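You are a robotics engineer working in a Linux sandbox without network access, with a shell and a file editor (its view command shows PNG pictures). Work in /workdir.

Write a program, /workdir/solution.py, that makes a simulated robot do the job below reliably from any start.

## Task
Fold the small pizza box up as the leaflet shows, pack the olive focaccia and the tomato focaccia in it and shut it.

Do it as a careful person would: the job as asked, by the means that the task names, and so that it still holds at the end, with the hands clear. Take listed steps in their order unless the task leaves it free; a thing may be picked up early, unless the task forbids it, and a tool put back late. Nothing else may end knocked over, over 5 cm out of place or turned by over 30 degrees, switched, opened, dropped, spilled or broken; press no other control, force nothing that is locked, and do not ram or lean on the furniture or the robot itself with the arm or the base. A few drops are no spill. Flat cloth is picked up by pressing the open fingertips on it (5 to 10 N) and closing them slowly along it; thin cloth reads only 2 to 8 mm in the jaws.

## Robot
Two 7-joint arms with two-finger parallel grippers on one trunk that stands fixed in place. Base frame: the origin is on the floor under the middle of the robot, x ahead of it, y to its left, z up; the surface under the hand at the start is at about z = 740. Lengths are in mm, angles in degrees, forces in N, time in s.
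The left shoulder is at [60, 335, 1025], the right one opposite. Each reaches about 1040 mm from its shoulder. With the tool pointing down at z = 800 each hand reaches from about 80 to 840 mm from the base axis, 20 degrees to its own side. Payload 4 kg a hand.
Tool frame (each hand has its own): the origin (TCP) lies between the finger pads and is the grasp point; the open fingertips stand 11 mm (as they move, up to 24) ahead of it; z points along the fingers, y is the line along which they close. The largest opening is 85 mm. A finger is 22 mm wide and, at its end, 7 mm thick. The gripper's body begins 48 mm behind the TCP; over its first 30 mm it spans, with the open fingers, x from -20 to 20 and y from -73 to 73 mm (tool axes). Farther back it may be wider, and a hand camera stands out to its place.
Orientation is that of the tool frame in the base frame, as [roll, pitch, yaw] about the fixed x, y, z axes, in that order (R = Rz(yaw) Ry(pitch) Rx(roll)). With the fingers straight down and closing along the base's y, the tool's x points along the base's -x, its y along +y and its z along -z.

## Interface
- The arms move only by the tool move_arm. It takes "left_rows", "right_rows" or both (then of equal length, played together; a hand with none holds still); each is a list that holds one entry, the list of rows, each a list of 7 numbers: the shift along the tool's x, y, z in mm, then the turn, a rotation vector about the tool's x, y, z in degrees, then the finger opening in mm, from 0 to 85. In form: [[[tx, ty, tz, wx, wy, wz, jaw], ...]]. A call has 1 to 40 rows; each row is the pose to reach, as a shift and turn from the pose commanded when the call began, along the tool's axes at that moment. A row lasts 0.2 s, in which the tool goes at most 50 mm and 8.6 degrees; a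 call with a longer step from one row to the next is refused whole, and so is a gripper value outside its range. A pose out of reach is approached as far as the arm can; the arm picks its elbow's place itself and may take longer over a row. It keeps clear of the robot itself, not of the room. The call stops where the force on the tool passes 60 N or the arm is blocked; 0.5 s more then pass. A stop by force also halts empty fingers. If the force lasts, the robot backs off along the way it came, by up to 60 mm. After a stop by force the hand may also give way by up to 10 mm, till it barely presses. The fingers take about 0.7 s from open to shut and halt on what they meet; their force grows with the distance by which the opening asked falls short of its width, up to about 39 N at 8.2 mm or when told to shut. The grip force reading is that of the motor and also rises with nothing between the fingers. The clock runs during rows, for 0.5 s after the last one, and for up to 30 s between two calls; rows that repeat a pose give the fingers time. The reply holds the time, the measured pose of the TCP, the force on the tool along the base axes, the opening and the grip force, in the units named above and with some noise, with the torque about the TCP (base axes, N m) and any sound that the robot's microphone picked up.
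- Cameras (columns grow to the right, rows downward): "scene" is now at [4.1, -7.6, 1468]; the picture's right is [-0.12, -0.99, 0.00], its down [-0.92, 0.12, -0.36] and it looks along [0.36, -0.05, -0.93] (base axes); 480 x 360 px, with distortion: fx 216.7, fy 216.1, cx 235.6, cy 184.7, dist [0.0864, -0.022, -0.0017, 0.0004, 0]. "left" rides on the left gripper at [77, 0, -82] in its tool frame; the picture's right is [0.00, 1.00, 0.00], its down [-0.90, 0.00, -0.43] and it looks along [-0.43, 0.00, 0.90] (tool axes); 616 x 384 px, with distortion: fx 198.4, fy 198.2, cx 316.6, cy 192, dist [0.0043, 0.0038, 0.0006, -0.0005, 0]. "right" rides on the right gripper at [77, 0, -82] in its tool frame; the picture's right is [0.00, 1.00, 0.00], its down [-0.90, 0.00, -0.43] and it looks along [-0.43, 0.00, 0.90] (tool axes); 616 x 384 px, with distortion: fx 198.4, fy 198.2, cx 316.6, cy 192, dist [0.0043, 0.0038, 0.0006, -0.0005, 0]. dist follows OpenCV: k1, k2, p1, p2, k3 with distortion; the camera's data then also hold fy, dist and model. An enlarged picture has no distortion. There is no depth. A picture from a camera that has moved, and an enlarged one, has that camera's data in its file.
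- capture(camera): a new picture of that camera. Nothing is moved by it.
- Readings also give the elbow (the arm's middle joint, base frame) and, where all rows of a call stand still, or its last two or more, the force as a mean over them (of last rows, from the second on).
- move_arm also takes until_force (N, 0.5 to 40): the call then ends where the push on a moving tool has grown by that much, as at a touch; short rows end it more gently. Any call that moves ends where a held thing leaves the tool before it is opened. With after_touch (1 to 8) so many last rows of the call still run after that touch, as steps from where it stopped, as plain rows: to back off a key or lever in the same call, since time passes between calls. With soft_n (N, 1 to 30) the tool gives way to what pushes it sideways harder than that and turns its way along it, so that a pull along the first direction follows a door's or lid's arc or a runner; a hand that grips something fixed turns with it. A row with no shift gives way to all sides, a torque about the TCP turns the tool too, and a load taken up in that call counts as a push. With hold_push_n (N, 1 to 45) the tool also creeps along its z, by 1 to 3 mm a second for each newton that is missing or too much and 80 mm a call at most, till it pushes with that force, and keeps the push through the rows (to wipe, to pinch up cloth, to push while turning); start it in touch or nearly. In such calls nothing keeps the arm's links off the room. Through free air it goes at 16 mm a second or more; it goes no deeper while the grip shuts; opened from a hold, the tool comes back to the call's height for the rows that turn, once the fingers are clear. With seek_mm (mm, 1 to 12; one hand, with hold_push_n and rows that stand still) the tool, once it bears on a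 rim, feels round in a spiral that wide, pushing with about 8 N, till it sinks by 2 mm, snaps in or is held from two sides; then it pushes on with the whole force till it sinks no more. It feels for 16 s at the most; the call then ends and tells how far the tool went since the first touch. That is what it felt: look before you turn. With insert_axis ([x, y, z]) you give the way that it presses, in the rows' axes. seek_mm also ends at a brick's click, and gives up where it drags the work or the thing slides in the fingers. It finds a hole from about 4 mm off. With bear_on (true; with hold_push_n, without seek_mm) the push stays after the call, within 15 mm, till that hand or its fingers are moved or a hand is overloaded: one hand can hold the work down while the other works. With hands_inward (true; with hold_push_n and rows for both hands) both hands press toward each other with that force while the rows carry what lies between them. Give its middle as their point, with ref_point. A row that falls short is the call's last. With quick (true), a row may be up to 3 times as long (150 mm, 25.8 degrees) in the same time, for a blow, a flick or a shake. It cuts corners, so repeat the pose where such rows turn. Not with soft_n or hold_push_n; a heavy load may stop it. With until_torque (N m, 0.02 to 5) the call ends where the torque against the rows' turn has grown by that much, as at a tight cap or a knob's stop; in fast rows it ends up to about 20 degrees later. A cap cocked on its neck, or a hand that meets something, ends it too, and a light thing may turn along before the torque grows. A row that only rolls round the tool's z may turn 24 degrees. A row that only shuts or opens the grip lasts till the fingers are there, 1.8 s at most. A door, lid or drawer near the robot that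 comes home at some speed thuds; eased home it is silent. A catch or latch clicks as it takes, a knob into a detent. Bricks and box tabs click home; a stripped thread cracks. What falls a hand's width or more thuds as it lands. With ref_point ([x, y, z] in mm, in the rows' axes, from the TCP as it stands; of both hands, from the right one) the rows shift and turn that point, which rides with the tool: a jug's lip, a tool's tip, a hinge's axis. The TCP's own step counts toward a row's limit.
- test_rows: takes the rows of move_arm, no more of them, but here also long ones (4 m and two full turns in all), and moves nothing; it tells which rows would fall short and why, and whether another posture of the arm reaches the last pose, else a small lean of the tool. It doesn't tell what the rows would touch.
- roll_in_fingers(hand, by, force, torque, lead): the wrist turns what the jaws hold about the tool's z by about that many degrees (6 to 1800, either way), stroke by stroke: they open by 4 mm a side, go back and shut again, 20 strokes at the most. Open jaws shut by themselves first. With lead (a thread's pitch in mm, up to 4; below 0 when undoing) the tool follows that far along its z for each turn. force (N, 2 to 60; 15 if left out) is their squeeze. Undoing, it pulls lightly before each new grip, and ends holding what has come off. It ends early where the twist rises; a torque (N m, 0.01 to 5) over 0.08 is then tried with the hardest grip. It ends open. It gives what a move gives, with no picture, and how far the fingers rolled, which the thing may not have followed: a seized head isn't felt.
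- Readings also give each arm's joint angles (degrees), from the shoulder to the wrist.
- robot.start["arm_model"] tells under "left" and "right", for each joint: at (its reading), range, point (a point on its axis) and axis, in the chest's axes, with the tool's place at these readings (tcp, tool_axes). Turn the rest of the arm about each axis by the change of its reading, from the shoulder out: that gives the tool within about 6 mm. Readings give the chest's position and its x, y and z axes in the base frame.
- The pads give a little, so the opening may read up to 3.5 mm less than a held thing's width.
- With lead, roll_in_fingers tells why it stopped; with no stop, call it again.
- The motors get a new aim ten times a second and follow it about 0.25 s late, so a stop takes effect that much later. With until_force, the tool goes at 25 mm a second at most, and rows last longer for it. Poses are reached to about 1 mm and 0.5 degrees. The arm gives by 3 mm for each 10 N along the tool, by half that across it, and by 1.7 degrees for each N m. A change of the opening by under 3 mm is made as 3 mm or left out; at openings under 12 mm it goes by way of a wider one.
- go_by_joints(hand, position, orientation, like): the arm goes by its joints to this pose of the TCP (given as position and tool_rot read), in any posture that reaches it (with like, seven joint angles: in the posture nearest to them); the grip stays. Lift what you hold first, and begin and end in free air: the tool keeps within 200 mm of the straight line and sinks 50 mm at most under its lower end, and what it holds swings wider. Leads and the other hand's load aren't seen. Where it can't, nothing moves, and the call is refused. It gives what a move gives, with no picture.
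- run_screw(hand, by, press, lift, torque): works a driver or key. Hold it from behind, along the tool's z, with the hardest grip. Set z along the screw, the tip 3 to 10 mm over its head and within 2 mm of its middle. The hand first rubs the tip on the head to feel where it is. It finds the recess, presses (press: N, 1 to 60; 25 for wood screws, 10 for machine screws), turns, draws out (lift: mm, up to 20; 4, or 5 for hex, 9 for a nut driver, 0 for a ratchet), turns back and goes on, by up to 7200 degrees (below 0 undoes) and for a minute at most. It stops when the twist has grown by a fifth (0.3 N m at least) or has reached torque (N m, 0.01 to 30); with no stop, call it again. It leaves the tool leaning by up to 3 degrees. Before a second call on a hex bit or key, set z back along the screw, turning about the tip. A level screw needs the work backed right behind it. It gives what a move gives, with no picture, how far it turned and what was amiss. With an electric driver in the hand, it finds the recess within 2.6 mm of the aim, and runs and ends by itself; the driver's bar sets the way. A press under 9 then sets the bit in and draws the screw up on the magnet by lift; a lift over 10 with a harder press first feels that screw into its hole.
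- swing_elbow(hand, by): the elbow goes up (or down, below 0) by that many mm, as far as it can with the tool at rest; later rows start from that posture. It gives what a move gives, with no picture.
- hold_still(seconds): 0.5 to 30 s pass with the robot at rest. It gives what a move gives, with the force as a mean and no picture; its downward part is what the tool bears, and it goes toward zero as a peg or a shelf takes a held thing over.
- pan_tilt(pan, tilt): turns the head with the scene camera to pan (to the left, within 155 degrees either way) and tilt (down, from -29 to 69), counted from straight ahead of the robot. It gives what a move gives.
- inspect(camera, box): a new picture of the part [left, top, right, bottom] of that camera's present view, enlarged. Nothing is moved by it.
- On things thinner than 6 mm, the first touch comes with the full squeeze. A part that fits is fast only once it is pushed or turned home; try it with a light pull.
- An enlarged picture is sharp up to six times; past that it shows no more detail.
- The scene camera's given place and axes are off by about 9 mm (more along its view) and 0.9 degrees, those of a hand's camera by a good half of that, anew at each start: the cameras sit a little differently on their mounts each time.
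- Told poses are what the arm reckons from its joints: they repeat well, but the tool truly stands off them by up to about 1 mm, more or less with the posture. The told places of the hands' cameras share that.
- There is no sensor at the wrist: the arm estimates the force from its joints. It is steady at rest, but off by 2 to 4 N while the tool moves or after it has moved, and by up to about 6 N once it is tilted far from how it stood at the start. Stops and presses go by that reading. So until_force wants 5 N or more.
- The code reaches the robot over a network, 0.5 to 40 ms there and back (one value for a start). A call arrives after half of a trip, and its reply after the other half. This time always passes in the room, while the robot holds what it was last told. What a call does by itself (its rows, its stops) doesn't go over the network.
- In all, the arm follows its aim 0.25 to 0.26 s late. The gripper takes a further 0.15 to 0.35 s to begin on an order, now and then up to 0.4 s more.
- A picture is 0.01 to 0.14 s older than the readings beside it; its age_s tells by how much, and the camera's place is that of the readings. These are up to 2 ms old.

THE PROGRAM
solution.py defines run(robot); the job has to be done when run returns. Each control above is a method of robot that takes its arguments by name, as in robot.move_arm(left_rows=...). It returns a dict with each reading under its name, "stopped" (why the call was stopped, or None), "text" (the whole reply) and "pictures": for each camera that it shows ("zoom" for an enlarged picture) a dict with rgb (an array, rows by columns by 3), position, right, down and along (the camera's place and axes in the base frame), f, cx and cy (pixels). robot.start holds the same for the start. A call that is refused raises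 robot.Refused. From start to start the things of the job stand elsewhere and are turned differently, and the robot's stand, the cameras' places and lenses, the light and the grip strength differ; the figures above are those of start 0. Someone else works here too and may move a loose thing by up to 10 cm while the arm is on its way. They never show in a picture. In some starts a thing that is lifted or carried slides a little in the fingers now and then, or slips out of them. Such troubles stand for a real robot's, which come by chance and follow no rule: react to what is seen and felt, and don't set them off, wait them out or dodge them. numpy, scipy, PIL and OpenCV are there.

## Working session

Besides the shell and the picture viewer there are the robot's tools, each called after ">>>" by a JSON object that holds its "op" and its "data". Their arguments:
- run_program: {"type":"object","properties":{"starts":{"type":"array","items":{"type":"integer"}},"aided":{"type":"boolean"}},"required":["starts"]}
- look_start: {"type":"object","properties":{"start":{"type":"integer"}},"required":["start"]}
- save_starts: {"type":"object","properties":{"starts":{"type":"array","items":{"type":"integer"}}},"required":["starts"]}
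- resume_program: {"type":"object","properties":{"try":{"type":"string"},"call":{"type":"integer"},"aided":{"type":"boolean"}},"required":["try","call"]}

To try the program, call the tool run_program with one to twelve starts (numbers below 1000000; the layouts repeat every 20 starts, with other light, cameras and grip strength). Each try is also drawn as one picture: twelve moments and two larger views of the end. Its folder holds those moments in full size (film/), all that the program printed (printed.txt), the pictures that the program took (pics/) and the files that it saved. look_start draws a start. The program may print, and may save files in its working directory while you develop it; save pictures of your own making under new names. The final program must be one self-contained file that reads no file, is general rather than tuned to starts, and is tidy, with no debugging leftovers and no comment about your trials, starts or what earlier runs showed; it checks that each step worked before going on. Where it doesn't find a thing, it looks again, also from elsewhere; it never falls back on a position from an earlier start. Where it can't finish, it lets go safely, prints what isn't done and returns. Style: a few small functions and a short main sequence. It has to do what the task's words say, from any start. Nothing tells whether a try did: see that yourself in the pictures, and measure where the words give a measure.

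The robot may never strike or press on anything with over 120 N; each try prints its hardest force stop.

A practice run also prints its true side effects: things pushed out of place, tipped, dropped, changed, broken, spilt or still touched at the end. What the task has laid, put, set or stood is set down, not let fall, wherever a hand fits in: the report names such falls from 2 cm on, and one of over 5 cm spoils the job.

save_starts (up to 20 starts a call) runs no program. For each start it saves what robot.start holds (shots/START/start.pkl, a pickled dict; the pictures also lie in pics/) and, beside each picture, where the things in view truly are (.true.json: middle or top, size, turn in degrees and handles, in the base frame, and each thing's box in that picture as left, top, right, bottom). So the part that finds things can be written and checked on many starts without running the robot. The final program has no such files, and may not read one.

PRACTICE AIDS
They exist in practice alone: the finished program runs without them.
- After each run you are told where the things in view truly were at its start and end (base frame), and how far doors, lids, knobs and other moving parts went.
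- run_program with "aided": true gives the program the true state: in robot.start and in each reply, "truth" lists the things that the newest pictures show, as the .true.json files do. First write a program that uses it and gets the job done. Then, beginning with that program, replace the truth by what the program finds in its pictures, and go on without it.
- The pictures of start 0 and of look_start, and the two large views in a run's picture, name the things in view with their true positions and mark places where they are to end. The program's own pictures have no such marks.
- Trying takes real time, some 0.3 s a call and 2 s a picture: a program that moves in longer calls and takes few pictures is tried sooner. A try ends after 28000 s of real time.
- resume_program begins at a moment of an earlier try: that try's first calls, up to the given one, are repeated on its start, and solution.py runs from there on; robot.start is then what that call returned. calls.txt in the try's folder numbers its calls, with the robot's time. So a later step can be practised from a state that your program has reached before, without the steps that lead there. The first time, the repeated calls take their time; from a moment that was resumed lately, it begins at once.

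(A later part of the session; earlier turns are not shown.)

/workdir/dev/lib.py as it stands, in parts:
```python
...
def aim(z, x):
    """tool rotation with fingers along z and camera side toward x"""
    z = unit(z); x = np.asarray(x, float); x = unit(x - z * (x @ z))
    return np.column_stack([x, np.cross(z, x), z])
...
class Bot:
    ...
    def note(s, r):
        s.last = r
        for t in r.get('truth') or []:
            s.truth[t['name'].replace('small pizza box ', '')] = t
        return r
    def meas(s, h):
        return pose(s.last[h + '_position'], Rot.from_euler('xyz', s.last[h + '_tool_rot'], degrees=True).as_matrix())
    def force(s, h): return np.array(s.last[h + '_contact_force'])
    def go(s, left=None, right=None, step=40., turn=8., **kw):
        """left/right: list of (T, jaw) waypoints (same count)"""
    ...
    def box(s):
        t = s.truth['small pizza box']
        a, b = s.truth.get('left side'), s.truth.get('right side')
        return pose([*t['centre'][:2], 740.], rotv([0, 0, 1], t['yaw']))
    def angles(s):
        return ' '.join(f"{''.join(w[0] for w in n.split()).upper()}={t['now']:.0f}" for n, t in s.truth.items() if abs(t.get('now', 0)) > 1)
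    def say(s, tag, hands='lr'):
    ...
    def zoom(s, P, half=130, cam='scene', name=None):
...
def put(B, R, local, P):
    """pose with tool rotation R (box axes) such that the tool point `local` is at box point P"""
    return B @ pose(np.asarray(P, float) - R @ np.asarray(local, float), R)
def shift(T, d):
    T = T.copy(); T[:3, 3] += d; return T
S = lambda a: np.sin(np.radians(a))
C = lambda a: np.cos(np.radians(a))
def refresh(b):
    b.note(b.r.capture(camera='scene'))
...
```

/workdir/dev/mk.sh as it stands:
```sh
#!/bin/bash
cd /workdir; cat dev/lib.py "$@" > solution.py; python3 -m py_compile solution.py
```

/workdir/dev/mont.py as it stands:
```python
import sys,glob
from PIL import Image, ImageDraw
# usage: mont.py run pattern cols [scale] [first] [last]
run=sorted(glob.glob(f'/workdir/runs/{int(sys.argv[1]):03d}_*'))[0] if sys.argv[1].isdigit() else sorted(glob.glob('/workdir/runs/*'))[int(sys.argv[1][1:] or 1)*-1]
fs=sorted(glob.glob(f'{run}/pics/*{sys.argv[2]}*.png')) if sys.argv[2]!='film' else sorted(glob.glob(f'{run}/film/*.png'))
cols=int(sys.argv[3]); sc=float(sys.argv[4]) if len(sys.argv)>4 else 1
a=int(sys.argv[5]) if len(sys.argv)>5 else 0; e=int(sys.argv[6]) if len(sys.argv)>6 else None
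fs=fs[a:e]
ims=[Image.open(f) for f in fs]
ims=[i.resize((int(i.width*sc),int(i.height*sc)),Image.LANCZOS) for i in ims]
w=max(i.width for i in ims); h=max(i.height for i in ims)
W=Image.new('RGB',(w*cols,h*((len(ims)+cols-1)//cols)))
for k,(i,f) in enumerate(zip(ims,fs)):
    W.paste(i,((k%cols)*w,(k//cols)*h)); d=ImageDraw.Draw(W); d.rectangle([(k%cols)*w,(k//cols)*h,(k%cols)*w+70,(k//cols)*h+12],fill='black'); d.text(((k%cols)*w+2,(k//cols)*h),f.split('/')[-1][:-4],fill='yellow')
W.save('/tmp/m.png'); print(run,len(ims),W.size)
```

>>> {"op": "run_program", "data": {"starts": [8], "aided": true}}

```text
start 8: the program ran to its end; ended at 54 s after 29 calls; force stops 0; side effects: pizza is still touched; picture: runs/007_start8/film.png
truly, at the start (base frame, mm): small pizza box middle [515.0, 166.0, 741.0], turned -92.0 degrees; olive focaccia middle [566.0, -148.0, 758.0], turned 90.0 degrees; small pizza box inside top [517.0, 166.0, 743.0], turned -92.0 degrees; tomato focaccia middle [562.0, -64.0, 758.0], turned 94.0 degrees; focaccia board middle [564.0, -106.0, 744.0], turned 92.0 degrees; small pizza box left side middle [519.0, 280.0, 741.0], turned to 0.0 degrees (shut 90.0, open 0.0); small pizza box left front ear middle [412.0, 283.0, 741.0], turned to -0.0 degrees (shut 90.0, open 0.0); small pizza box front wall middle [409.0, 170.0, 741.0], turned to -0.0 degrees (shut 90.0, open 0.0); small pizza box wall top middle [381.0, 171.0, 741.0], turned to -0.0 degrees (shut 90.0, open 0.0); small pizza box left back ear middle [625.0, 276.0, 741.0], turned to 0.0 degrees (shut 90.0, open 0.0); small pizza box back wall middle [622.0, 162.0, 741.0], turned to -0.0 degrees (shut 90.0, open 0.0); small pizza box inner wall middle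 [354.0, 172.0, 741.0], turned to 0.0 degrees (shut 90.0, open 0.0); small pizza box right side middle [511.0, 52.0, 741.0], turned to 0.0 degrees (shut 90.0, open 0.0); small pizza box right front ear middle [404.0, 56.0, 741.0], turned to -0.0 degrees (shut 90.0, open 0.0); small pizza box right back ear middle [617.0, 49.0, 741.0], turned to 0.0 degrees (shut 90.0, open 0.0); small yellow t-shirt middle [698.0, -411.0, 772.0], its own corners (two of the hem, then the upper outer ends) [[619.0, -415.0, 741.0], [691.0, -407.0, 741.0], [747.0, -509.0, 741.0], [643.0, -334.0, 741.0]], the middle of its top edge [782.0, -434.0, 745.0], 21% lying open
truly, at the end (base frame, mm): small pizza box middle [518.0, 167.0, 741.0], turned -92.0 degrees; olive focaccia middle [566.0, -148.0, 758.0], turned 90.0 degrees; small pizza box inside top [520.0, 167.0, 743.0], turned -92.0 degrees; tomato focaccia middle [562.0, -64.0, 758.0], turned 94.0 degrees; small pizza box right side middle [514.0, 53.0, 742.0], turned to 0.0 degrees (shut 90.0, open 0.0); small pizza box left side middle [523.0, 280.0, 742.0], turned to 0.0 degrees (shut 90.0, open 0.0); small pizza box left back ear middle [628.0, 276.0, 742.0], turned to 0.0 degrees (shut 90.0, open 0.0); small pizza box right front ear middle [406.0, 58.0, 742.0], turned to 0.0 degrees (shut 90.0, open 0.0); small pizza box back wall middle [624.0, 163.0, 741.0], turned to 0.0 degrees (shut 90.0, open 0.0); small pizza box right back ear middle [620.0, 49.0, 742.0], turned to 0.0 degrees (shut 90.0, open 0.0); small pizza box left front ear middle [415.0, 284.0, 742.0], turned to -0.0 degrees (shut 90.0, open 0.0); small pizza box front wall middle [412.0, 171.0, 742.0], turned to 0.0 degrees (shut 90.0, open 0.0); small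 pizza box wall top middle [384.0, 172.0, 742.0], turned to -0.0 degrees (shut 90.0, open 0.0); focaccia board middle [564.0, -106.0, 744.0], turned 92.0 degrees; small pizza box inner wall middle [357.0, 173.0, 742.0], turned to -0.0 degrees (shut 90.0, open 0.0); small pizza box left lid wing middle [732.0, 262.0, 742.0], turned to 0.0 degrees (shut 90.0, open 0.0)
truly, parts that move: small pizza box left side turns from 90 (shut) to 0 (open) degrees: 0 at the start, 0 to 0 on the way, 0 at the end; small pizza box left front ear turns from 90 (shut) to 0 (open) degrees: -0 at the start, -0 to -0 on the way, -0 at the end; small pizza box front wall turns from 90 (shut) to 0 (open) degrees: -0 at the start, -0 to -0 on the way, 0 at the end; small pizza box wall top turns from 90 (shut) to 0 (open) degrees: -0 at the start, -0 to -0 on the way, -0 at the end; small pizza box left back ear turns from 90 (shut) to 0 (open) degrees: 0 at the start, 0 to 0 on the way, 0 at the end; small pizza box back wall turns from 90 (shut) to 0 (open) degrees: -0 at the start, -0 to -0 on the way, 0 at the end; small pizza box inner wall turns from 90 (shut) to 0 (open) degrees: 0 at the start, 0 to 0 on the way, -0 at the end; small pizza box right side turns from 90 (shut) to 0 (open) degrees: 0 at the start, 0 to 0 on the way, 0 at the end
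[hold] [516,166,741],-92,0  |l F=[-7,5,20] |r F=[-2,0,0]
[hover] [516,166,741],-92,0  |l F=[-7,5,20] |r F=[-2,-1,0]
[edge 140 [139.6  -0.9   0.6]] [516,166,741],-92,0  |l F=[-6,5,20] |r F=[-2,0,0]
[edge 138 [138.1  -0.4   1.1]] [516,166,741],-92,0  |l F=[-6,5,20] |r F=[-2,0,0]
[edge 137 [137.4  -0.7   1.2]] [516,166,741],-92,0  |l F=[-6,5,20] |r F=[-2,-1,2]
[edge 136 [136.9  -0.8   1.6]] [516,166,741],-92,0  |l F=[-6,5,20] |r F=[-2,-1,3]
[edge 135 [135.5  -0.2   2.3]] [516,166,741],-92,0  |l F=[-6,5,20] |r F=[-2,-1,2] e=[0,0,2]
[edge 134 [135.2  -0.2   2.1]] [516,166,741],-92,0  |l F=[-6,5,20] |r F=[-2,-2,3]
[arc 10] [516,166,741],-92,0  |l F=[-6,5,20] |r F=[-2,0,0]
[arc 30] [516,166,741],-92,0  |l F=[-6,5,19] |r F=[-1,0,0]
[arc 50] [516,166,741],-92,0  |l F=[-6,4,19] |r F=[0,0,-1]
[push 110] [516,166,741],-92,0  |r F=[-1,-1,0]
[   back] [516,165,741],-92,0 
[push 100] [516,165,741],-92,0  |r F=[-1,1,1]
[   back] [516,165,741],-92,0 
[push 90] [516,165,741],-92,0  |r F=[-3,-1,0]
[   back] [516,165,741],-92,0 
[push 80] [516,165,741],-92,0  |r F=[-4,-8,1] e=[0,-4,0]
[   back] [516,165,741],-92,0 
[push 70] [518,168,741],-92,0  |r F=[-4,-17,4] e=[2,-9,0]
[   back] [518,168,741],-92,0
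```

```bash
cd /workdir; cat > dev/e4.py <<'EOF'

def run(robot):
    b = Bot(robot)
    B = b.box(); c = B[:3, 3]; Bi = np.linalg.inv(B)
    RL = aim([S(20), 0, -C(20)], [0, -1, 0])
    b.go(left=[(put(B, RL, [0, 0, 24], [-70, 0, 100]), 0), (put(B, RL, [0, 0, 24], [-70, 0, 8]), 0)])
    b.go(left=[(None, 0)] * 8, hold_push_n=20, bear_on=True)
    def trial(name, RR, jaw, pad, zp):
        B = b.box()
        b.go(right=[(put(B, RR, pad, [146, 0, 60]), jaw), (put(B, RR, pad, [146, 0, 6]), jaw), (put(B, RR, pad, [146, 0, 6]), jaw)])
        b.go(right=[(put(B, RR, pad, [146, 0, zp]), jaw)], step=2)
        f0 = b.force('right'); log = []
        for x in (141, 139, 138, 137, 136, 135, 134, 133):
            b.go(right=[(put(B, RR, pad, [x, 0, zp]), jaw)], step=2)
            p = (Bi @ b.meas('right') @ [*pad, 1]); f = b.force('right')
            log.append(f"{p[0]:.1f}/{p[2]:.1f}:{-f[1]:.0f},{f[2]:.0f}")
            if -f[1] > 12: break
        print(name, ' '.join(log))
        r0 = x - 89; log = []
        def at(a, r=r0): return (put(B, RR, pad, [89 + r * C(a), 0, zp + r * S(a)]), jaw)
        for a0, a1 in ((0, 5), (5, 12), (12, 20)):
            b.go(right=[at(a) for a in np.linspace(a0, a1, 4)[1:]])
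            log.append(f"{a1}: {b.angles()} {b.force('right').round().tolist()}")
        print('   ', log)
        b.go(right=[(shift(b.cmd['right'], [0, -15, 0]), jaw)])
        b.say('   off', '')
    RR = aim([-S(3), 0, -C(3)], [0, -1, 0]); sg = np.sign(RR[0, 1])
    trial('pad3', RR, 85, [0, sg * 42.5, 11], -1.5)
    trial('back0', aim([0, 0, -1], [0, -1, 0]), 0, [0, -sg * 7, 24], -1.5)
    trial('side0', aim([0, 0, -1], [1, 0, 0]), 0, [-11, 0, 24], -1.5)
    trial('pad15', aim([-S(15), 0, -C(15)], [0, -1, 0]), 85, [0, sg * 42.5, 11], -0.)
EOF
dev/mk.sh dev/e4.py
```

```text
(no output)
```

>>> {"op": "run_program", "data": {"starts": [8], "aided": true}}

```text
start 8: the program ran to its end; ended at 65 s after 58 calls; force stops 0; side effects: pizza is still touched; picture: runs/008_start8/film.png
truly, at the start (base frame, mm): small pizza box middle [515.0, 166.0, 741.0], turned -92.0 degrees; olive focaccia middle [566.0, -148.0, 758.0], turned 90.0 degrees; small pizza box inside top [517.0, 166.0, 743.0], turned -92.0 degrees; tomato focaccia middle [562.0, -64.0, 758.0], turned 94.0 degrees; focaccia board middle [564.0, -106.0, 744.0], turned 92.0 degrees; small pizza box left side middle [519.0, 280.0, 741.0], turned to 0.0 degrees (shut 90.0, open 0.0); small pizza box left front ear middle [412.0, 283.0, 741.0], turned to -0.0 degrees (shut 90.0, open 0.0); small pizza box front wall middle [409.0, 170.0, 741.0], turned to -0.0 degrees (shut 90.0, open 0.0); small pizza box wall top middle [381.0, 171.0, 741.0], turned to -0.0 degrees (shut 90.0, open 0.0); small pizza box left back ear middle [625.0, 276.0, 741.0], turned to 0.0 degrees (shut 90.0, open 0.0); small pizza box back wall middle [622.0, 162.0, 741.0], turned to -0.0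 degrees (shut 90.0, open 0.0); small pizza box inner wall middle [354.0, 172.0, 741.0], turned to 0.0 degrees (shut 90.0, open 0.0); small pizza box right side middle [511.0, 52.0, 741.0], turned to 0.0 degrees (shut 90.0, open 0.0); small pizza box right front ear middle [404.0, 56.0, 741.0], turned to -0.0 degrees (shut 90.0, open 0.0); small pizza box right back ear middle [617.0, 49.0, 741.0], turned to 0.0 degrees (shut 90.0, open 0.0); small yellow t-shirt middle [698.0, -411.0, 772.0], its own corners (two of the hem, then the upper outer ends) [[619.0, -415.0, 741.0], [691.0, -407.0, 741.0], [747.0, -509.0, 741.0], [643.0, -334.0, 741.0]], the middle of its top edge [782.0, -434.0, 745.0], 21% lying open
truly, at the end (base frame, mm): small pizza box middle [517.0, 163.0, 741.0], turned -92.0 degrees; olive focaccia middle [566.0, -148.0, 758.0], turned 90.0 degrees; small pizza box inside top [519.0, 163.0, 743.0], turned -92.0 degrees; tomato focaccia middle [585.0, -85.0, 758.0], turned 94.0 degrees; small pizza box left side middle [522.0, 277.0, 742.0], turned to 0.7 degrees (shut 90.0, open 0.0); small pizza box right side middle [512.0, 50.0, 742.0], turned to -0.0 degrees (shut 90.0, open 0.0); small pizza box left front ear middle [414.0, 281.0, 742.0], turned to 0.0 degrees (shut 90.0, open 0.0); small pizza box left back ear middle [627.0, 272.0, 742.0], turned to 0.0 degrees (shut 90.0, open 0.0); small pizza box right back ear middle [618.0, 46.0, 742.0], turned to 0.0 degrees (shut 90.0, open 0.0); small pizza box front wall middle [411.0, 167.0, 742.0], turned to 0.0 degrees (shut 90.0, open 0.0); small pizza box back wall middle [623.0, 159.0, 742.0], turned to 0.1 degrees (shut 90.0, open 0.0); small pizza box right front ear middle [405.0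, 54.0, 742.0], turned to -0.0 degrees (shut 90.0, open 0.0); small pizza box wall top middle [383.0, 169.0, 742.0], turned to -0.0 degrees (shut 90.0, open 0.0); small pizza box inner wall middle [356.0, 170.0, 742.0], turned to -0.0 degrees (shut 90.0, open 0.0); focaccia board middle [564.0, -106.0, 744.0], turned 92.0 degrees; small pizza box left lid wing middle [731.0, 258.0, 742.0], turned to 0.0 degrees (shut 90.0, open 0.0)
truly, parts that move: small pizza box left side turns from 90 (shut) to 0 (open) degrees: 0 at the start, 0 to 0.7 on the way, 0.7 at the end; small pizza box left front ear turns from 90 (shut) to 0 (open) degrees: -0 at the start, -0 to -0 on the way, 0 at the end; small pizza box front wall turns from 90 (shut) to 0 (open) degrees: -0 at the start, -0 to -0 on the way, 0 at the end; small pizza box wall top turns from 90 (shut) to 0 (open) degrees: -0 at the start, -0 to -0 on the way, -0 at the end; small pizza box left back ear turns from 90 (shut) to 0 (open) degrees: 0 at the start, 0 to 0 on the way, 0 at the end; small pizza box back wall turns from 90 (shut) to 0 (open) degrees: -0 at the start, -0 to 0.3 on the way, 0.1 at the end; small pizza box inner wall turns from 90 (shut) to 0 (open) degrees: 0 at the start, 0 to 0 on the way, -0 at the end; small pizza box right side turns from 90 (shut) to 0 (open) degrees: 0 at the start, 0 to 10.3 on the way, -0 at the end
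pad3 142.5/-0.5:1,3 140.5/-0.6:1,2 139.9/-0.6:2,2 138.9/-0.8:2,2 138.8/-0.9:4,3 138.8/-0.9:5,4 138.8/-0.9:6,4 138.7/-0.9:8,4
    ['5:  [-2.0, -7.0, -0.0]', '12: RS=6 [-1.0, -6.0, -2.0]', '20: RS=10 [-1.0, -9.0, -2.0]']
[   off] [517,165,741],-92,0 
back0 143.1/-0.6:2,4 140.5/-0.6:2,4 140.0/-0.8:2,4 138.7/-0.6:3,5 138.7/-0.6:3,5 138.6/-0.6:4,4 138.4/-0.7:6,5 138.3/-0.7:8,7
    ['5:  [-1.0, -6.0, 0.0]', '12: RS=6 [-1.0, -6.0, -1.0]', '20: RS=8 [-1.0, -7.0, -1.0]']
[   off] [517,164,741],-92,0 
side0 142.7/47.1:0,-1 143.1/46.7:0,-0 138.7/48.5:1,0 138.8/47.4:1,0 137.5/47.5:0,0 139.6/45.6:0,0 138.7/46.0:-0,-0 138.0/47.1:1,-0
    ['5:  [-2.0, -0.0, -1.0]', '12:  [-1.0, 0.0, -1.0]', '20:  [-1.0, 1.0, -0.0]']
[   off] [517,164,741],-92,0 
pad15 148.5/44.8:2,1 146.6/45.5:2,0 145.5/44.6:2,0 144.6/44.8:2,1 143.5/44.6:2,1 142.6/45.2:2,1 141.7/44.5:2,0 140.2/44.5:2,1
    ['5:  [-1.0, -1.0, -0.0]', '12:  [-1.0, -1.0, -0.0]', '20:  [-1.0, -1.0, 0.0]']
[   off] [517,163,741],-92,0
```

```bash
cd /workdir
cat > dev/e5.py <<'EOF'

def jgo(b, h, T, like=None):
    kw = {'like': like} if like else {}
    r = b.note(b.r.go_by_joints(hand=h, position=[float(v) for v in T[:3, 3]], orientation=[float(v) for v in Rot.from_matrix(T[:3, :3]).as_euler('xyz', degrees=True)], **kw))
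    b.cmd[h] = T if not r['stopped'] else b.meas(h)
    print(h, r[h + '_joint angles'], r['stopped'])

def run(robot):
    b = Bot(robot)
    B = b.box(); c = B[:3, 3]; Bi = np.linalg.inv(B)
    RL = aim([S(35), 0, -C(35)], [-1, 0, 0])
    RR = aim([0, 0, -1], [1, 0, 0]); pad = [-11, 0, 24]
    jgo(b, 'left', put(B, RL, [0, 0, 24], [-20, 0, 200]), [0, 30, 0, 90, 0, 60, -90])
    jgo(b, 'right', put(B, RR, pad, [160, 0, 200]), [0, 30, 0, 90, 0, 60, 90])
    b.go(left=[(put(B, RL, [11, 0, 24], [20, 0, 15]), 0)], right=[(put(B, RR, pad, [146, 0, 10]), 0)])
    b.go(left=[(put(B, RL, [11, 0, 24], [20, 0, -3]), 0)], right=[(put(B, RR, pad, [146, 0, -1.5]), 0)], step=4)
    b.say('down')
    b.go(right=[(put(B, RR, pad, [132, 0, -1.5]), 0)], step=3)
    b.say('edge')
    def at(a, r=43): return (put(B, RR, pad, [89 + r * C(a), 0, -1.5 + r * S(a)]), 0)
    for a0, a1 in ((0, 12), (12, 30), (30, 50)):
        b.go(right=[at(a) for a in np.linspace(a0, a1, 5)[1:]])
        b.say(f'arc {a1}')
    b.zoom(c + [0, -60, 20], 110)
    b.go(right=[(put(B, RR, pad, [120, 0, 25]), 0)], step=5)
    for x in (112, 102, 91, 80, 70, 60):
        b.go(right=[(put(B, RR, pad, [x, 0, 25]), 0)], step=5)
        b.say(f'push {x}', 'r')
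        b.go(right=[(put(B, RR, pad, [135, 0, 25]), 0)], step=8)
        b.say(f'   back', '')
    b.zoom(c + [0, -60, 20], 110)
    for i in range(3):
        b.note(robot.hold_still(seconds=10)); print(b.angles())
EOF
dev/mk.sh dev/e5.py
```

```text
(no output)
```

>>> {"op": "run_program", "data": {"starts": [8], "aided": true}}

```text
start 8: the program ran to its end; ended at 89 s after 27 calls; force stops 0; side effects: pizza is still touched; picture: runs/009_start8/film.png
truly, at the start (base frame, mm): small pizza box middle [515.0, 166.0, 741.0], turned -92.0 degrees; olive focaccia middle [566.0, -148.0, 758.0], turned 90.0 degrees; small pizza box inside top [517.0, 166.0, 743.0], turned -92.0 degrees; tomato focaccia middle [562.0, -64.0, 758.0], turned 94.0 degrees; focaccia board middle [564.0, -106.0, 744.0], turned 92.0 degrees; small pizza box left side middle [519.0, 280.0, 741.0], turned to 0.0 degrees (shut 90.0, open 0.0); small pizza box left front ear middle [412.0, 283.0, 741.0], turned to -0.0 degrees (shut 90.0, open 0.0); small pizza box front wall middle [409.0, 170.0, 741.0], turned to -0.0 degrees (shut 90.0, open 0.0); small pizza box wall top middle [381.0, 171.0, 741.0], turned to -0.0 degrees (shut 90.0, open 0.0); small pizza box left back ear middle [625.0, 276.0, 741.0], turned to 0.0 degrees (shut 90.0, open 0.0); small pizza box back wall middle [622.0, 162.0, 741.0], turned to -0.0 degrees (shut 90.0, open 0.0); small pizza box inner wall middle [354.0, 172.0, 741.0], turned to 0.0 degrees (shut 90.0, open 0.0); small pizza box right side middle [511.0, 52.0, 741.0], turned to 0.0 degrees (shut 90.0, open 0.0); small pizza box right front ear middle [404.0, 56.0, 741.0], turned to -0.0 degrees (shut 90.0, open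 0.0); small pizza box right back ear middle [617.0, 49.0, 741.0], turned to 0.0 degrees (shut 90.0, open 0.0); small yellow t-shirt middle [698.0, -411.0, 772.0], its own corners (two of the hem, then the upper outer ends) [[619.0, -415.0, 741.0], [691.0, -407.0, 741.0], [747.0, -509.0, 741.0], [643.0, -334.0, 741.0]], the middle of its top edge [782.0, -434.0, 745.0], 21% lying open
truly, at the end (base frame, mm): small pizza box middle [516.0, 167.0, 741.0], turned -92.0 degrees; olive focaccia middle [566.0, -148.0, 758.0], turned 90.0 degrees; small pizza box inside top [518.0, 167.0, 743.0], turned -92.0 degrees; tomato focaccia middle [562.0, -64.0, 758.0], turned 94.0 degrees; small pizza box right side middle [512.0, 53.0, 741.0], turned to 0.0 degrees (shut 90.0, open 0.0); small pizza box front wall middle [410.0, 170.0, 742.0], turned to 0.0 degrees (shut 90.0, open 0.0); small pizza box back wall middle [622.0, 163.0, 741.0], turned to 0.0 degrees (shut 90.0, open 0.0); small pizza box right front ear middle [405.0, 57.0, 742.0], turned to 0.0 degrees (shut 90.0, open 0.0); small pizza box right back ear middle [618.0, 49.0, 742.0], turned to 0.0 degrees (shut 90.0, open 0.0); small pizza box left side middle [520.0, 280.0, 742.0], turned to 0.0 degrees (shut 90.0, open 0.0); small pizza box wall top middle [382.0, 171.0, 742.0], turned to -0.0 degrees (shut 90.0, open 0.0); focaccia board middle [564.0, -106.0, 744.0], turned 92.0 degrees; small pizza box inner wall middle [355.0, 172.0, 742.0], turned to -0.0 degrees (shut 90.0, open 0.0); small pizza box left back ear middle [626.0, 276.0, 742.0], turned to 0.0 degrees (shut 90.0, open 0.0); small pizza box left front ear middle [413.0, 284.0, 742.0], turned to 0.0 degrees (shut 90.0, open 0.0); small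 pizza box lid middle [723.0, 159.0, 741.0], turned to -0.0 degrees (shut 90.0, open 0.0)
truly, parts that move: small pizza box left side turns from 90 (shut) to 0 (open) degrees: 0 at the start, 0 to 0 on the way, 0 at the end; small pizza box left front ear turns from 90 (shut) to 0 (open) degrees: -0 at the start, -0 to -0 on the way, 0 at the end; small pizza box front wall turns from 90 (shut) to 0 (open) degrees: -0 at the start, -0 to -0 on the way, 0 at the end; small pizza box wall top turns from 90 (shut) to 0 (open) degrees: -0 at the start, -0 to -0 on the way, -0 at the end; small pizza box left back ear turns from 90 (shut) to 0 (open) degrees: 0 at the start, 0 to 0 on the way, 0 at the end; small pizza box back wall turns from 90 (shut) to 0 (open) degrees: -0 at the start, -0 to -0 on the way, 0 at the end; small pizza box inner wall turns from 90 (shut) to 0 (open) degrees: 0 at the start, 0 to 0 on the way, -0 at the end; small pizza box right side turns from 90 (shut) to 0 (open) degrees: 0 at the start, 0 to 6.1 on the way, 0 at the end
left [-24.3, 32.5, -28.3, 94.5, -23.4, 59.5, -75.4] None
right [11.5, 46.5, -52.6, 68.2, -144.4, -81.1, 28.0] None
[down] [515,166,741],-92,0  |l F=[-4,1,13] e=[0,0,6] |r F=[-1,0,2]
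[edge] [516,167,741],-92,0  |l F=[-3,1,13] e=[1,0,6] |r F=[-4,-8,4] e=[0,-4,1]
[arc 12] [516,167,741],-92,0 RS=6 |l F=[-3,2,14] e=[1,0,6] |r F=[-2,-7,-2] e=[0,-5,-3]
[arc 30] [516,167,741],-92,0  |l F=[-3,2,14] e=[1,1,6] |r F=[-1,0,-1]
[arc 50] [516,167,741],-92,0  |l F=[-3,1,14] e=[1,1,6] |r F=[-1,-1,0]
[push 112] [516,167,741],-92,0  |r F=[-2,-1,0]
[   back] [516,167,741],-92,0 
[push 102] [516,167,741],-92,0  |r F=[-2,-1,-2]
[   back] [516,167,741],-92,0 
[push 91] [516,167,741],-92,0  |r F=[-2,0,0]
[   back] [516,167,741],-92,0 
[push 80] [516,167,741],-92,0  |r F=[-1,0,-1]
[   back] [516,167,741],-92,0 
[push 70] [516,167,741],-92,0  |r F=[-2,0,0]
[   back] [516,167,741],-92,0 
[push 60] [516,167,741],-92,0  |r F=[-1,0,0]
[   back] [516,167,741],-92,0
```

```bash
cd /workdir; python3 dev/mont.py L zoom 3
```

```text
/workdir/runs/009_start8 2 (1440, 358)
```

View /tmp/m.png

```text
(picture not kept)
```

```bash
cd /workdir; cat >> dev/lib.py <<'EOF'
def jgo(b, h, T, like=None):
    kw = {'like': like} if like else {}
    r = b.note(b.r.go_by_joints(hand=h, position=[float(v) for v in T[:3, 3]], orientation=[float(v) for v in Rot.from_matrix(T[:3, :3]).as_euler('xyz', degrees=True)], **kw))
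    b.cmd[h] = T if not r['stopped'] else b.meas(h)
    print(h, [round(v) for v in r[h + '_joint angles']], r['stopped'] or '')
EOF
cat > dev/e5.py <<'EOF'

def run(robot):
    b = Bot(robot)
    B = b.box(); c = B[:3, 3]; Bi = np.linalg.inv(B)
    RL = aim([S(30), 0, -C(30)], [-1, 0, 0])
    RR = aim([0, 0, -1], [0, -1, 0]); pad = [0, -7 * np.sign(RR[0, 1]), 24]
    jgo(b, 'left', put(B, RL, [0, 0, 24], [-20, 0, 200]), [0, 30, 0, 90, 0, 60, -90])
    b.go(right=[(put(B, RR, pad, [146, 0, 100]), 0)])
    b.go(left=[(put(B, RL, [11, 0, 24], [0, 0, 15]), 0)], right=[(put(B, RR, pad, [146, 0, 10]), 0)])
    b.go(left=[(put(B, RL, [11, 0, 24], [0, 0, -10]), 0)], right=[(put(B, RR, pad, [146, 0, -2]), 0)], step=4)
    b.say('down')
    b.go(right=[(put(B, RR, pad, [126, 0, -2]), 0)], step=3)
    b.say('edge')
    def at(a, r=49.5, pre=12.5): return (put(B, RR, pad, [89 + r * C(a) - pre, 0, -2 + r * S(a)]), 0)
    for a in (4, 8, 12, 16, 20, 25, 30, 36, 42, 50):
        b.go(right=[at(a)])
        p = (Bi @ b.meas('right') @ [*pad, 1]); t = b.truth['right side']
        b.say(f"arc {a} tip {p[0]:.1f}/{p[2]:.1f} pivz {t['pivot'][2]}", 'r')
    b.zoom(c + [0, -60, 20], 110)
    if b.truth['right side']['now'] < 10: return
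    b.go(right=[(put(B, RR, pad, [120, 0, 25]), 0)], step=5)
    b.go(left=[(shift(b.cmd['left'], [0, 0, 30]), 0), (put(B, RL, [11, 0, 24], [-50, 0, 15]), 0), (put(B, RL, [11, 0, 24], [-50, 0, -8]), 0)], step=10)
    for x in (112, 102, 91, 80, 70, 60):
        b.go(right=[(put(B, RR, pad, [x, 0, 25]), 0)], step=5)
        b.say(f'push {x}', 'r')
        b.go(right=[(put(B, RR, pad, [135, 0, 25]), 0)], step=8)
        b.say(f'   back', '')
    b.zoom(c + [0, -60, 20], 110)
    for i in range(2):
        b.note(robot.hold_still(seconds=10)); print(b.angles())
EOF
dev/mk.sh dev/e5.py
```

```text
(no output)
```

>>> {"op": "run_program", "data": {"starts": [8], "aided": true}}

```text
start 8: the program ran to its end; ended at 79 s after 34 calls; force stops 0; side effects: pizza is still touched; picture: runs/010_start8/film.png
truly, at the start (base frame, mm): small pizza box middle [515.0, 166.0, 741.0], turned -92.0 degrees; olive focaccia middle [566.0, -148.0, 758.0], turned 90.0 degrees; small pizza box inside top [517.0, 166.0, 743.0], turned -92.0 degrees; tomato focaccia middle [562.0, -64.0, 758.0], turned 94.0 degrees; focaccia board middle [564.0, -106.0, 744.0], turned 92.0 degrees; small pizza box left side middle [519.0, 280.0, 741.0], turned to 0.0 degrees (shut 90.0, open 0.0); small pizza box left front ear middle [412.0, 283.0, 741.0], turned to -0.0 degrees (shut 90.0, open 0.0); small pizza box front wall middle [409.0, 170.0, 741.0], turned to -0.0 degrees (shut 90.0, open 0.0); small pizza box wall top middle [381.0, 171.0, 741.0], turned to -0.0 degrees (shut 90.0, open 0.0); small pizza box left back ear middle [625.0, 276.0, 741.0], turned to 0.0 degrees (shut 90.0, open 0.0); small pizza box back wall middle [622.0, 162.0, 741.0], turned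 to -0.0 degrees (shut 90.0, open 0.0); small pizza box inner wall middle [354.0, 172.0, 741.0], turned to 0.0 degrees (shut 90.0, open 0.0); small pizza box right side middle [511.0, 52.0, 741.0], turned to 0.0 degrees (shut 90.0, open 0.0); small pizza box right front ear middle [404.0, 56.0, 741.0], turned to -0.0 degrees (shut 90.0, open 0.0); small pizza box right back ear middle [617.0, 49.0, 741.0], turned to 0.0 degrees (shut 90.0, open 0.0); small yellow t-shirt middle [698.0, -411.0, 772.0], its own corners (two of the hem, then the upper outer ends) [[619.0, -415.0, 741.0], [691.0, -407.0, 741.0], [747.0, -509.0, 741.0], [643.0, -334.0, 741.0]], the middle of its top edge [782.0, -434.0, 745.0], 21% lying open
truly, at the end (base frame, mm): small pizza box middle [518.0, 172.0, 741.0], turned -92.0 degrees; olive focaccia middle [566.0, -148.0, 758.0], turned 90.0 degrees; small pizza box inside top [519.0, 172.0, 743.0], turned -92.0 degrees; tomato focaccia middle [562.0, -64.0, 758.0], turned 94.0 degrees; small pizza box right side middle [513.0, 60.0, 751.0], turned to 23.4 degrees (shut 90.0, open 0.0); small pizza box left side middle [522.0, 286.0, 742.0], turned to 0.0 degrees (shut 90.0, open 0.0); small pizza box front wall middle [411.0, 176.0, 742.0], turned to 0.0 degrees (shut 90.0, open 0.0); small pizza box right back ear middle [619.0, 56.0, 751.0], turned to 0.0 degrees (shut 90.0, open 0.0); small pizza box right front ear middle [406.0, 65.0, 751.0], turned to 0.0 degrees (shut 90.0, open 0.0); small pizza box back wall middle [624.0, 168.0, 741.0], turned to 0.0 degrees (shut 90.0, open 0.0); small pizza box left front ear middle [415.0, 290.0, 742.0], turned to 0.0 degrees (shut 90.0, open 0.0); small pizza box left back ear middle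 [628.0, 281.0, 742.0], turned to 0.0 degrees (shut 90.0, open 0.0); small pizza box wall top middle [384.0, 177.0, 742.0], turned to -0.0 degrees (shut 90.0, open 0.0); focaccia board middle [564.0, -106.0, 744.0], turned 92.0 degrees; small pizza box inner wall middle [356.0, 178.0, 742.0], turned to -0.0 degrees (shut 90.0, open 0.0); small pizza box lid middle [725.0, 164.0, 742.0], turned to -0.0 degrees (shut 90.0, open 0.0)
truly, parts that move: small pizza box left side turns from 90 (shut) to 0 (open) degrees: 0 at the start, 0 to 0 on the way, 0 at the end; small pizza box left front ear turns from 90 (shut) to 0 (open) degrees: -0 at the start, -0 to -0 on the way, 0 at the end; small pizza box front wall turns from 90 (shut) to 0 (open) degrees: -0 at the start, -0 to -0 on the way, 0 at the end; small pizza box wall top turns from 90 (shut) to 0 (open) degrees: -0 at the start, -0 to -0 on the way, -0 at the end; small pizza box left back ear turns from 90 (shut) to 0 (open) degrees: 0 at the start, 0 to 0 on the way, 0 at the end; small pizza box back wall turns from 90 (shut) to 0 (open) degrees: -0 at the start, -0 to -0 on the way, 0 at the end; small pizza box inner wall turns from 90 (shut) to 0 (open) degrees: 0 at the start, 0 to 0 on the way, -0 at the end; small pizza box right side turns from 90 (shut) to 0 (open) degrees: 0 at the start, 0 to 52.8 on the way, 23.4 at the end
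left [-19, 30, -24, 94, -21, 60, -79] 
[down] [515,166,741],-92,0  |l F=[-5,4,26] e=[0,0,12] |r F=[-1,0,2]
[edge] [515,166,741],-92,0  |l F=[-4,4,26] e=[0,0,12] |r F=[-6,-14,9] e=[0,-9,1]
[arc 4 tip 135.4/-0.9 pivz 741.0] [516,166,741],-92,0  |r F=[-4,-12,2] e=[0,-9,-2]
[arc 8 tip 135.2/0.9 pivz 741.0] [516,167,741],-92,0 RS=2 |r F=[-3,-12,0] e=[0,-9,-4]
[arc 12 tip 134.7/4.6 pivz 741.0] [516,167,741],-92,0 RS=6 |r F=[-2,-11,0] e=[1,-9,-4]
[arc 16 tip 134.3/8.0 pivz 741.0] [516,167,741],-92,0 RS=10 |r F=[-2,-12,-1] e=[1,-10,-4]
[arc 20 tip 133.6/10.7 pivz 741.0] [516,167,741],-92,0 RS=14 |r F=[-3,-12,-1] e=[1,-10,-4]
[arc 25 tip 131.8/15.7 pivz 741.0] [516,167,741],-92,0 RS=20 |r F=[-3,-12,0] e=[1,-10,-3]
[arc 30 tip 129.8/20.2 pivz 741.0] [516,167,741],-92,0 RS=26 |r F=[-3,-12,2] e=[1,-10,-2]
[arc 36 tip 126.2/25.9 pivz 741.0] [516,167,741],-92,0 RS=34 |r F=[-3,-13,4] e=[1,-9,-1]
[arc 42 tip 122.2/30.9 pivz 741.0] [516,167,741],-92,0 RS=41 |r F=[-4,-13,6] e=[1,-8,0]
[arc 50 tip 115.4/37.7 pivz 741.0] [516,167,741],-92,0 RS=53 |r F=[-3,-10,7] e=[1,-7,2]
[push 112] [517,172,741],-92,0 RS=23 |r F=[-1,0,0]
[   back] [517,172,741],-92,0 RS=23
[push 102] [517,172,741],-92,0 RS=23 |r F=[-1,-1,-2]
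[   back] [517,172,741],-92,0 RS=23
[push 91] [517,172,741],-92,0 RS=23 |r F=[-2,0,0]
[   back] [517,172,741],-92,0 RS=23
[push 80] [517,172,741],-92,0 RS=23 |r F=[-1,0,0]
[   back] [517,172,741],-92,0 RS=23
[push 70] [517,172,741],-92,0 RS=23 |r F=[-2,0,1]
[   back] [517,172,741],-92,0 RS=23
[push 60] [517,172,741],-92,0 RS=23 |r F=[-1,0,0]
[   back] [517,172,741],-92,0 RS=23
RS=23
RS=23
```

```bash
cd /workdir
cat > dev/e5.py <<'EOF'

def run(robot):
    b = Bot(robot)
    B = b.box(); c = B[:3, 3]; Bi = np.linalg.inv(B)
    RL = aim([S(30), 0, -C(30)], [-1, 0, 0])
    RR = aim([0, 0, -1], [0, -1, 0]); pad = [0, -7 * np.sign(RR[0, 1]), 24]
    jgo(b, 'left', put(B, RL, [0, 0, 24], [-20, 0, 200]), [0, 30, 0, 90, 0, 60, -90])
    b.go(right=[(put(B, RR, pad, [146, 0, 100]), 0)])
    b.go(left=[(put(B, RL, [11, 0, 24], [-20, 0, 15]), 0)], right=[(put(B, RR, pad, [146, 0, 10]), 0)])
    b.go(left=[(put(B, RL, [11, 0, 24], [-20, 0, -10]), 0)], right=[(put(B, RR, pad, [146, 0, -2]), 0)], step=6)
    b.go(right=[(put(B, RR, pad, [126, 0, -2]), 0)], step=6)
    def at(a, r=49.5, pre=12.5): return (put(B, RR, pad, [89 + r * C(a) - pre, 0, -2 + r * S(a)]), 0)
    b.go(right=[at(a) for a in (4, 8, 12, 17, 23, 30, 37, 44)])
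    b.say('44')
    def poke(x, z=32, wait=0):
        b.go(right=[(put(B, RR, pad, [x, 0, z]), 0)], step=7)
        if wait: b.note(robot.hold_still(seconds=wait))
        a = b.angles(); f = b.force('right').round().tolist(); t = b.truth['small pizza box']['tilt']
        b.go(right=[(put(B, RR, pad, [x + 36, 0, z]), 0)], step=12)
        print(f'poke {x} {z} wait {wait}: {a} F={f} tilt {t} -> {b.angles()} F={b.force("right").round().tolist()}')
    b.go(right=[(put(B, RR, pad, [100, 0, 31]), 0)], step=5); b.say('100')
    poke(90, 28); poke(90, 28, 8); poke(90, 28); poke(78, 28); poke(68, 26); poke(68, 26); poke(58, 24)
    b.zoom(c + [0, -60, 20], 110)
    poke(54, 18)
    b.note(robot.hold_still(seconds=10)); b.say('end')
EOF
dev/mk.sh dev/e5.py
```

```text
(no output)
```

>>> {"op": "run_program", "data": {"starts": [8], "aided": true}}

```text
start 8: the program ran to its end; ended at 66 s after 27 calls; force stops 0; side effects: pizza is still touched; picture: runs/011_start8/film.png
truly, at the start (base frame, mm): small pizza box middle [515.0, 166.0, 741.0], turned -92.0 degrees; olive focaccia middle [566.0, -148.0, 758.0], turned 90.0 degrees; small pizza box inside top [517.0, 166.0, 743.0], turned -92.0 degrees; tomato focaccia middle [562.0, -64.0, 758.0], turned 94.0 degrees; focaccia board middle [564.0, -106.0, 744.0], turned 92.0 degrees; small pizza box left side middle [519.0, 280.0, 741.0], turned to 0.0 degrees (shut 90.0, open 0.0); small pizza box left front ear middle [412.0, 283.0, 741.0], turned to -0.0 degrees (shut 90.0, open 0.0); small pizza box front wall middle [409.0, 170.0, 741.0], turned to -0.0 degrees (shut 90.0, open 0.0); small pizza box wall top middle [381.0, 171.0, 741.0], turned to -0.0 degrees (shut 90.0, open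 0.0); small pizza box left back ear middle [625.0, 276.0, 741.0], turned to 0.0 degrees (shut 90.0, open 0.0); small pizza box back wall middle [622.0, 162.0, 741.0], turned to -0.0 degrees (shut 90.0, open 0.0); small pizza box inner wall middle [354.0, 172.0, 741.0], turned to 0.0 degrees (shut 90.0, open 0.0); small pizza box right side middle [511.0, 52.0, 741.0], turned to 0.0 degrees (shut 90.0, open 0.0); small pizza box right front ear middle [404.0, 56.0, 741.0], turned to -0.0 degrees (shut 90.0, open 0.0); small pizza box right back ear middle [617.0, 49.0, 741.0], turned to 0.0 degrees (shut 90.0, open 0.0); small yellow t-shirt middle [698.0, -411.0, 772.0], its own corners (two of the hem, then the upper outer ends) [[619.0, -415.0, 741.0], [691.0, -407.0, 741.0], [747.0, -509.0, 741.0], [643.0, -334.0, 741.0]], the middle of its top edge [782.0, -434.0, 745.0], 21% lying open
truly, at the end (base frame, mm): small pizza box middle [517.0, 168.0, 741.0], turned -92.0 degrees; olive focaccia middle [566.0, -148.0, 758.0], turned 90.0 degrees; small pizza box inside top [519.0, 168.0, 743.0], turned -92.0 degrees; tomato focaccia middle [562.0, -64.0, 758.0], turned 94.0 degrees; small pizza box right side middle [512.0, 54.0, 742.0], turned to 0.1 degrees (shut 90.0, open 0.0); small pizza box left side middle [521.0, 281.0, 742.0], turned to 0.0 degrees (shut 90.0, open 0.0); small pizza box front wall middle [411.0, 172.0, 742.0], turned to 0.0 degrees (shut 90.0, open 0.0); small pizza box back wall middle [623.0, 164.0, 742.0], turned to 0.0 degrees (shut 90.0, open 0.0); small pizza box right front ear middle [405.0, 58.0, 742.0], turned to 0.0 degrees (shut 90.0, open 0.0); small pizza box right back ear middle [618.0, 50.0, 742.0], turned to 0.0 degrees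 (shut 90.0, open 0.0); small pizza box wall top middle [383.0, 173.0, 742.0], turned to -0.0 degrees (shut 90.0, open 0.0); small pizza box left back ear middle [627.0, 277.0, 742.0], turned to 0.0 degrees (shut 90.0, open 0.0); small pizza box left front ear middle [414.0, 285.0, 742.0], turned to 0.0 degrees (shut 90.0, open 0.0); small pizza box inner wall middle [355.0, 174.0, 742.0], turned to -0.0 degrees (shut 90.0, open 0.0); focaccia board middle [564.0, -106.0, 744.0], turned 92.0 degrees; small pizza box lid middle [724.0, 160.0, 742.0], turned to -0.0 degrees (shut 90.0, open 0.0)
truly, parts that move: small pizza box left side turns from 90 (shut) to 0 (open) degrees: 0 at the start, 0 to 0 on the way, 0 at the end; small pizza box left front ear turns from 90 (shut) to 0 (open) degrees: -0 at the start, -0 to -0 on the way, 0 at the end; small pizza box front wall turns from 90 (shut) to 0 (open) degrees: -0 at the start, -0 to -0 on the way, 0 at the end; small pizza box wall top turns from 90 (shut) to 0 (open) degrees: -0 at the start, -0 to -0 on the way, -0 at the end; small pizza box left back ear turns from 90 (shut) to 0 (open) degrees: 0 at the start, 0 to 0 on the way, 0 at the end; small pizza box back wall turns from 90 (shut) to 0 (open) degrees: -0 at the start, -0 to -0 on the way, 0 at the end; small pizza box inner wall turns from 90 (shut) to 0 (open) degrees: 0 at the start, 0 to 0 on the way, -0 at the end; small pizza box right side turns from 90 (shut) to 0 (open) degrees: 0 at the start, 0 to 0.1 on the way, 0.1 at the end
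left [-18, 30, -23, 94, -22, 60, -79] 
[44] [516,168,741],-92,0  |l F=[-4,4,26] e=[1,1,12] |r F=[-2,0,0]
[100] [516,168,741],-92,0  |l F=[-4,4,26] e=[1,1,12] |r F=[-2,-1,0]
poke 90 28 wait 0:  F=[-3.0, -0.0, 1.0] tilt 0 ->  F=[-3.0, -1.0, 0.0]
poke 90 28 wait 8:  F=[-2.0, 0.0, 1.0] tilt 0 ->  F=[-3.0, 0.0, -0.0]
poke 90 28 wait 0:  F=[-2.0, -0.0, 0.0] tilt 0 ->  F=[-2.0, 0.0, 2.0]
poke 78 28 wait 0:  F=[-2.0, 1.0, 1.0] tilt 0 ->  F=[-1.0, 0.0, 0.0]
poke 68 26 wait 0:  F=[-1.0, -0.0, -0.0] tilt 0 ->  F=[-0.0, 0.0, 0.0]
poke 68 26 wait 0:  F=[-1.0, 1.0, 1.0] tilt 0 ->  F=[-2.0, 1.0, 0.0]
poke 58 24 wait 0:  F=[-0.0, 0.0, -0.0] tilt 0 ->  F=[-2.0, 1.0, 0.0]
poke 54 18 wait 0:  F=[-1.0, -1.0, 0.0] tilt 0 ->  F=[-1.0, 1.0, 0.0]
[end] [517,168,741],-92,0  |l F=[-3,2,26] e=[2,1,12] |r F=[-1,1,0]
```

```bash
cd /workdir; cat runs/010_start8/calls.txt | head -18 | tr '\n' ';'; cat > dev/e6.py <<'EOF'

def run(robot):
    b = Bot(robot); refresh(b)
    B = b.box(); c = B[:3, 3]; Bi = np.linalg.inv(B)
    RR = aim([0, 0, -1], [0, -1, 0]); pad = [0, -7 * np.sign(RR[0, 1]), 24]
    b.jaw = {'left': 0, 'right': 0}
    b.cmd['right'] = put(B, RR, pad, [89 + 49.5 * C(42) - 12.5, 0, -2 + 49.5 * S(42)])
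    b.say('start')
    def poke(x, z=32, wait=0):
        b.go(right=[(put(B, RR, pad, [x, 0, z]), 0)], step=7)
        if wait: b.note(robot.hold_still(seconds=wait))
        a = b.angles(); f = b.force('right').round().tolist(); t = b.truth['small pizza box']['tilt']
        b.go(right=[(put(B, RR, pad, [128, 0, z]), 0)], step=12)
        print(f'poke {x} {z} wait {wait}: {a} F={f} tilt {t} -> {b.angles()} F={b.force("right").round().tolist()}')
    b.go(right=[(put(B, RR, pad, [100, 0, 28]), 0)], step=3); b.say('100')
    poke(88, 26); poke(88, 26, 8); poke(88, 26); poke(76, 26); poke(66, 26); poke(66, 26); poke(56, 24)
    b.zoom(c + [0, -60, 20], 110)
    poke(52, 18)
    b.note(robot.hold_still(seconds=10)); b.say('end')
EOF
dev/mk.sh dev/e6.py
```

```text
1 12.6 s go_by_joints;2 14.7 s move_arm;3 16.3 s move_arm;4 18.2 s move_arm;5 20.1 s move_arm;6 20.8 s move_arm;7 21.5 s move_arm;8 22.2 s move_arm;9 22.9 s move_arm;10 23.6 s move_arm;11 24.4 s move_arm;12 25.1 s move_arm;13 25.8 s move_arm;14 26.5 s move_arm;15 27.2 s move_arm;16 27.2 s capture;17 27.2 s inspect;18 28.5 s move_arm;
```

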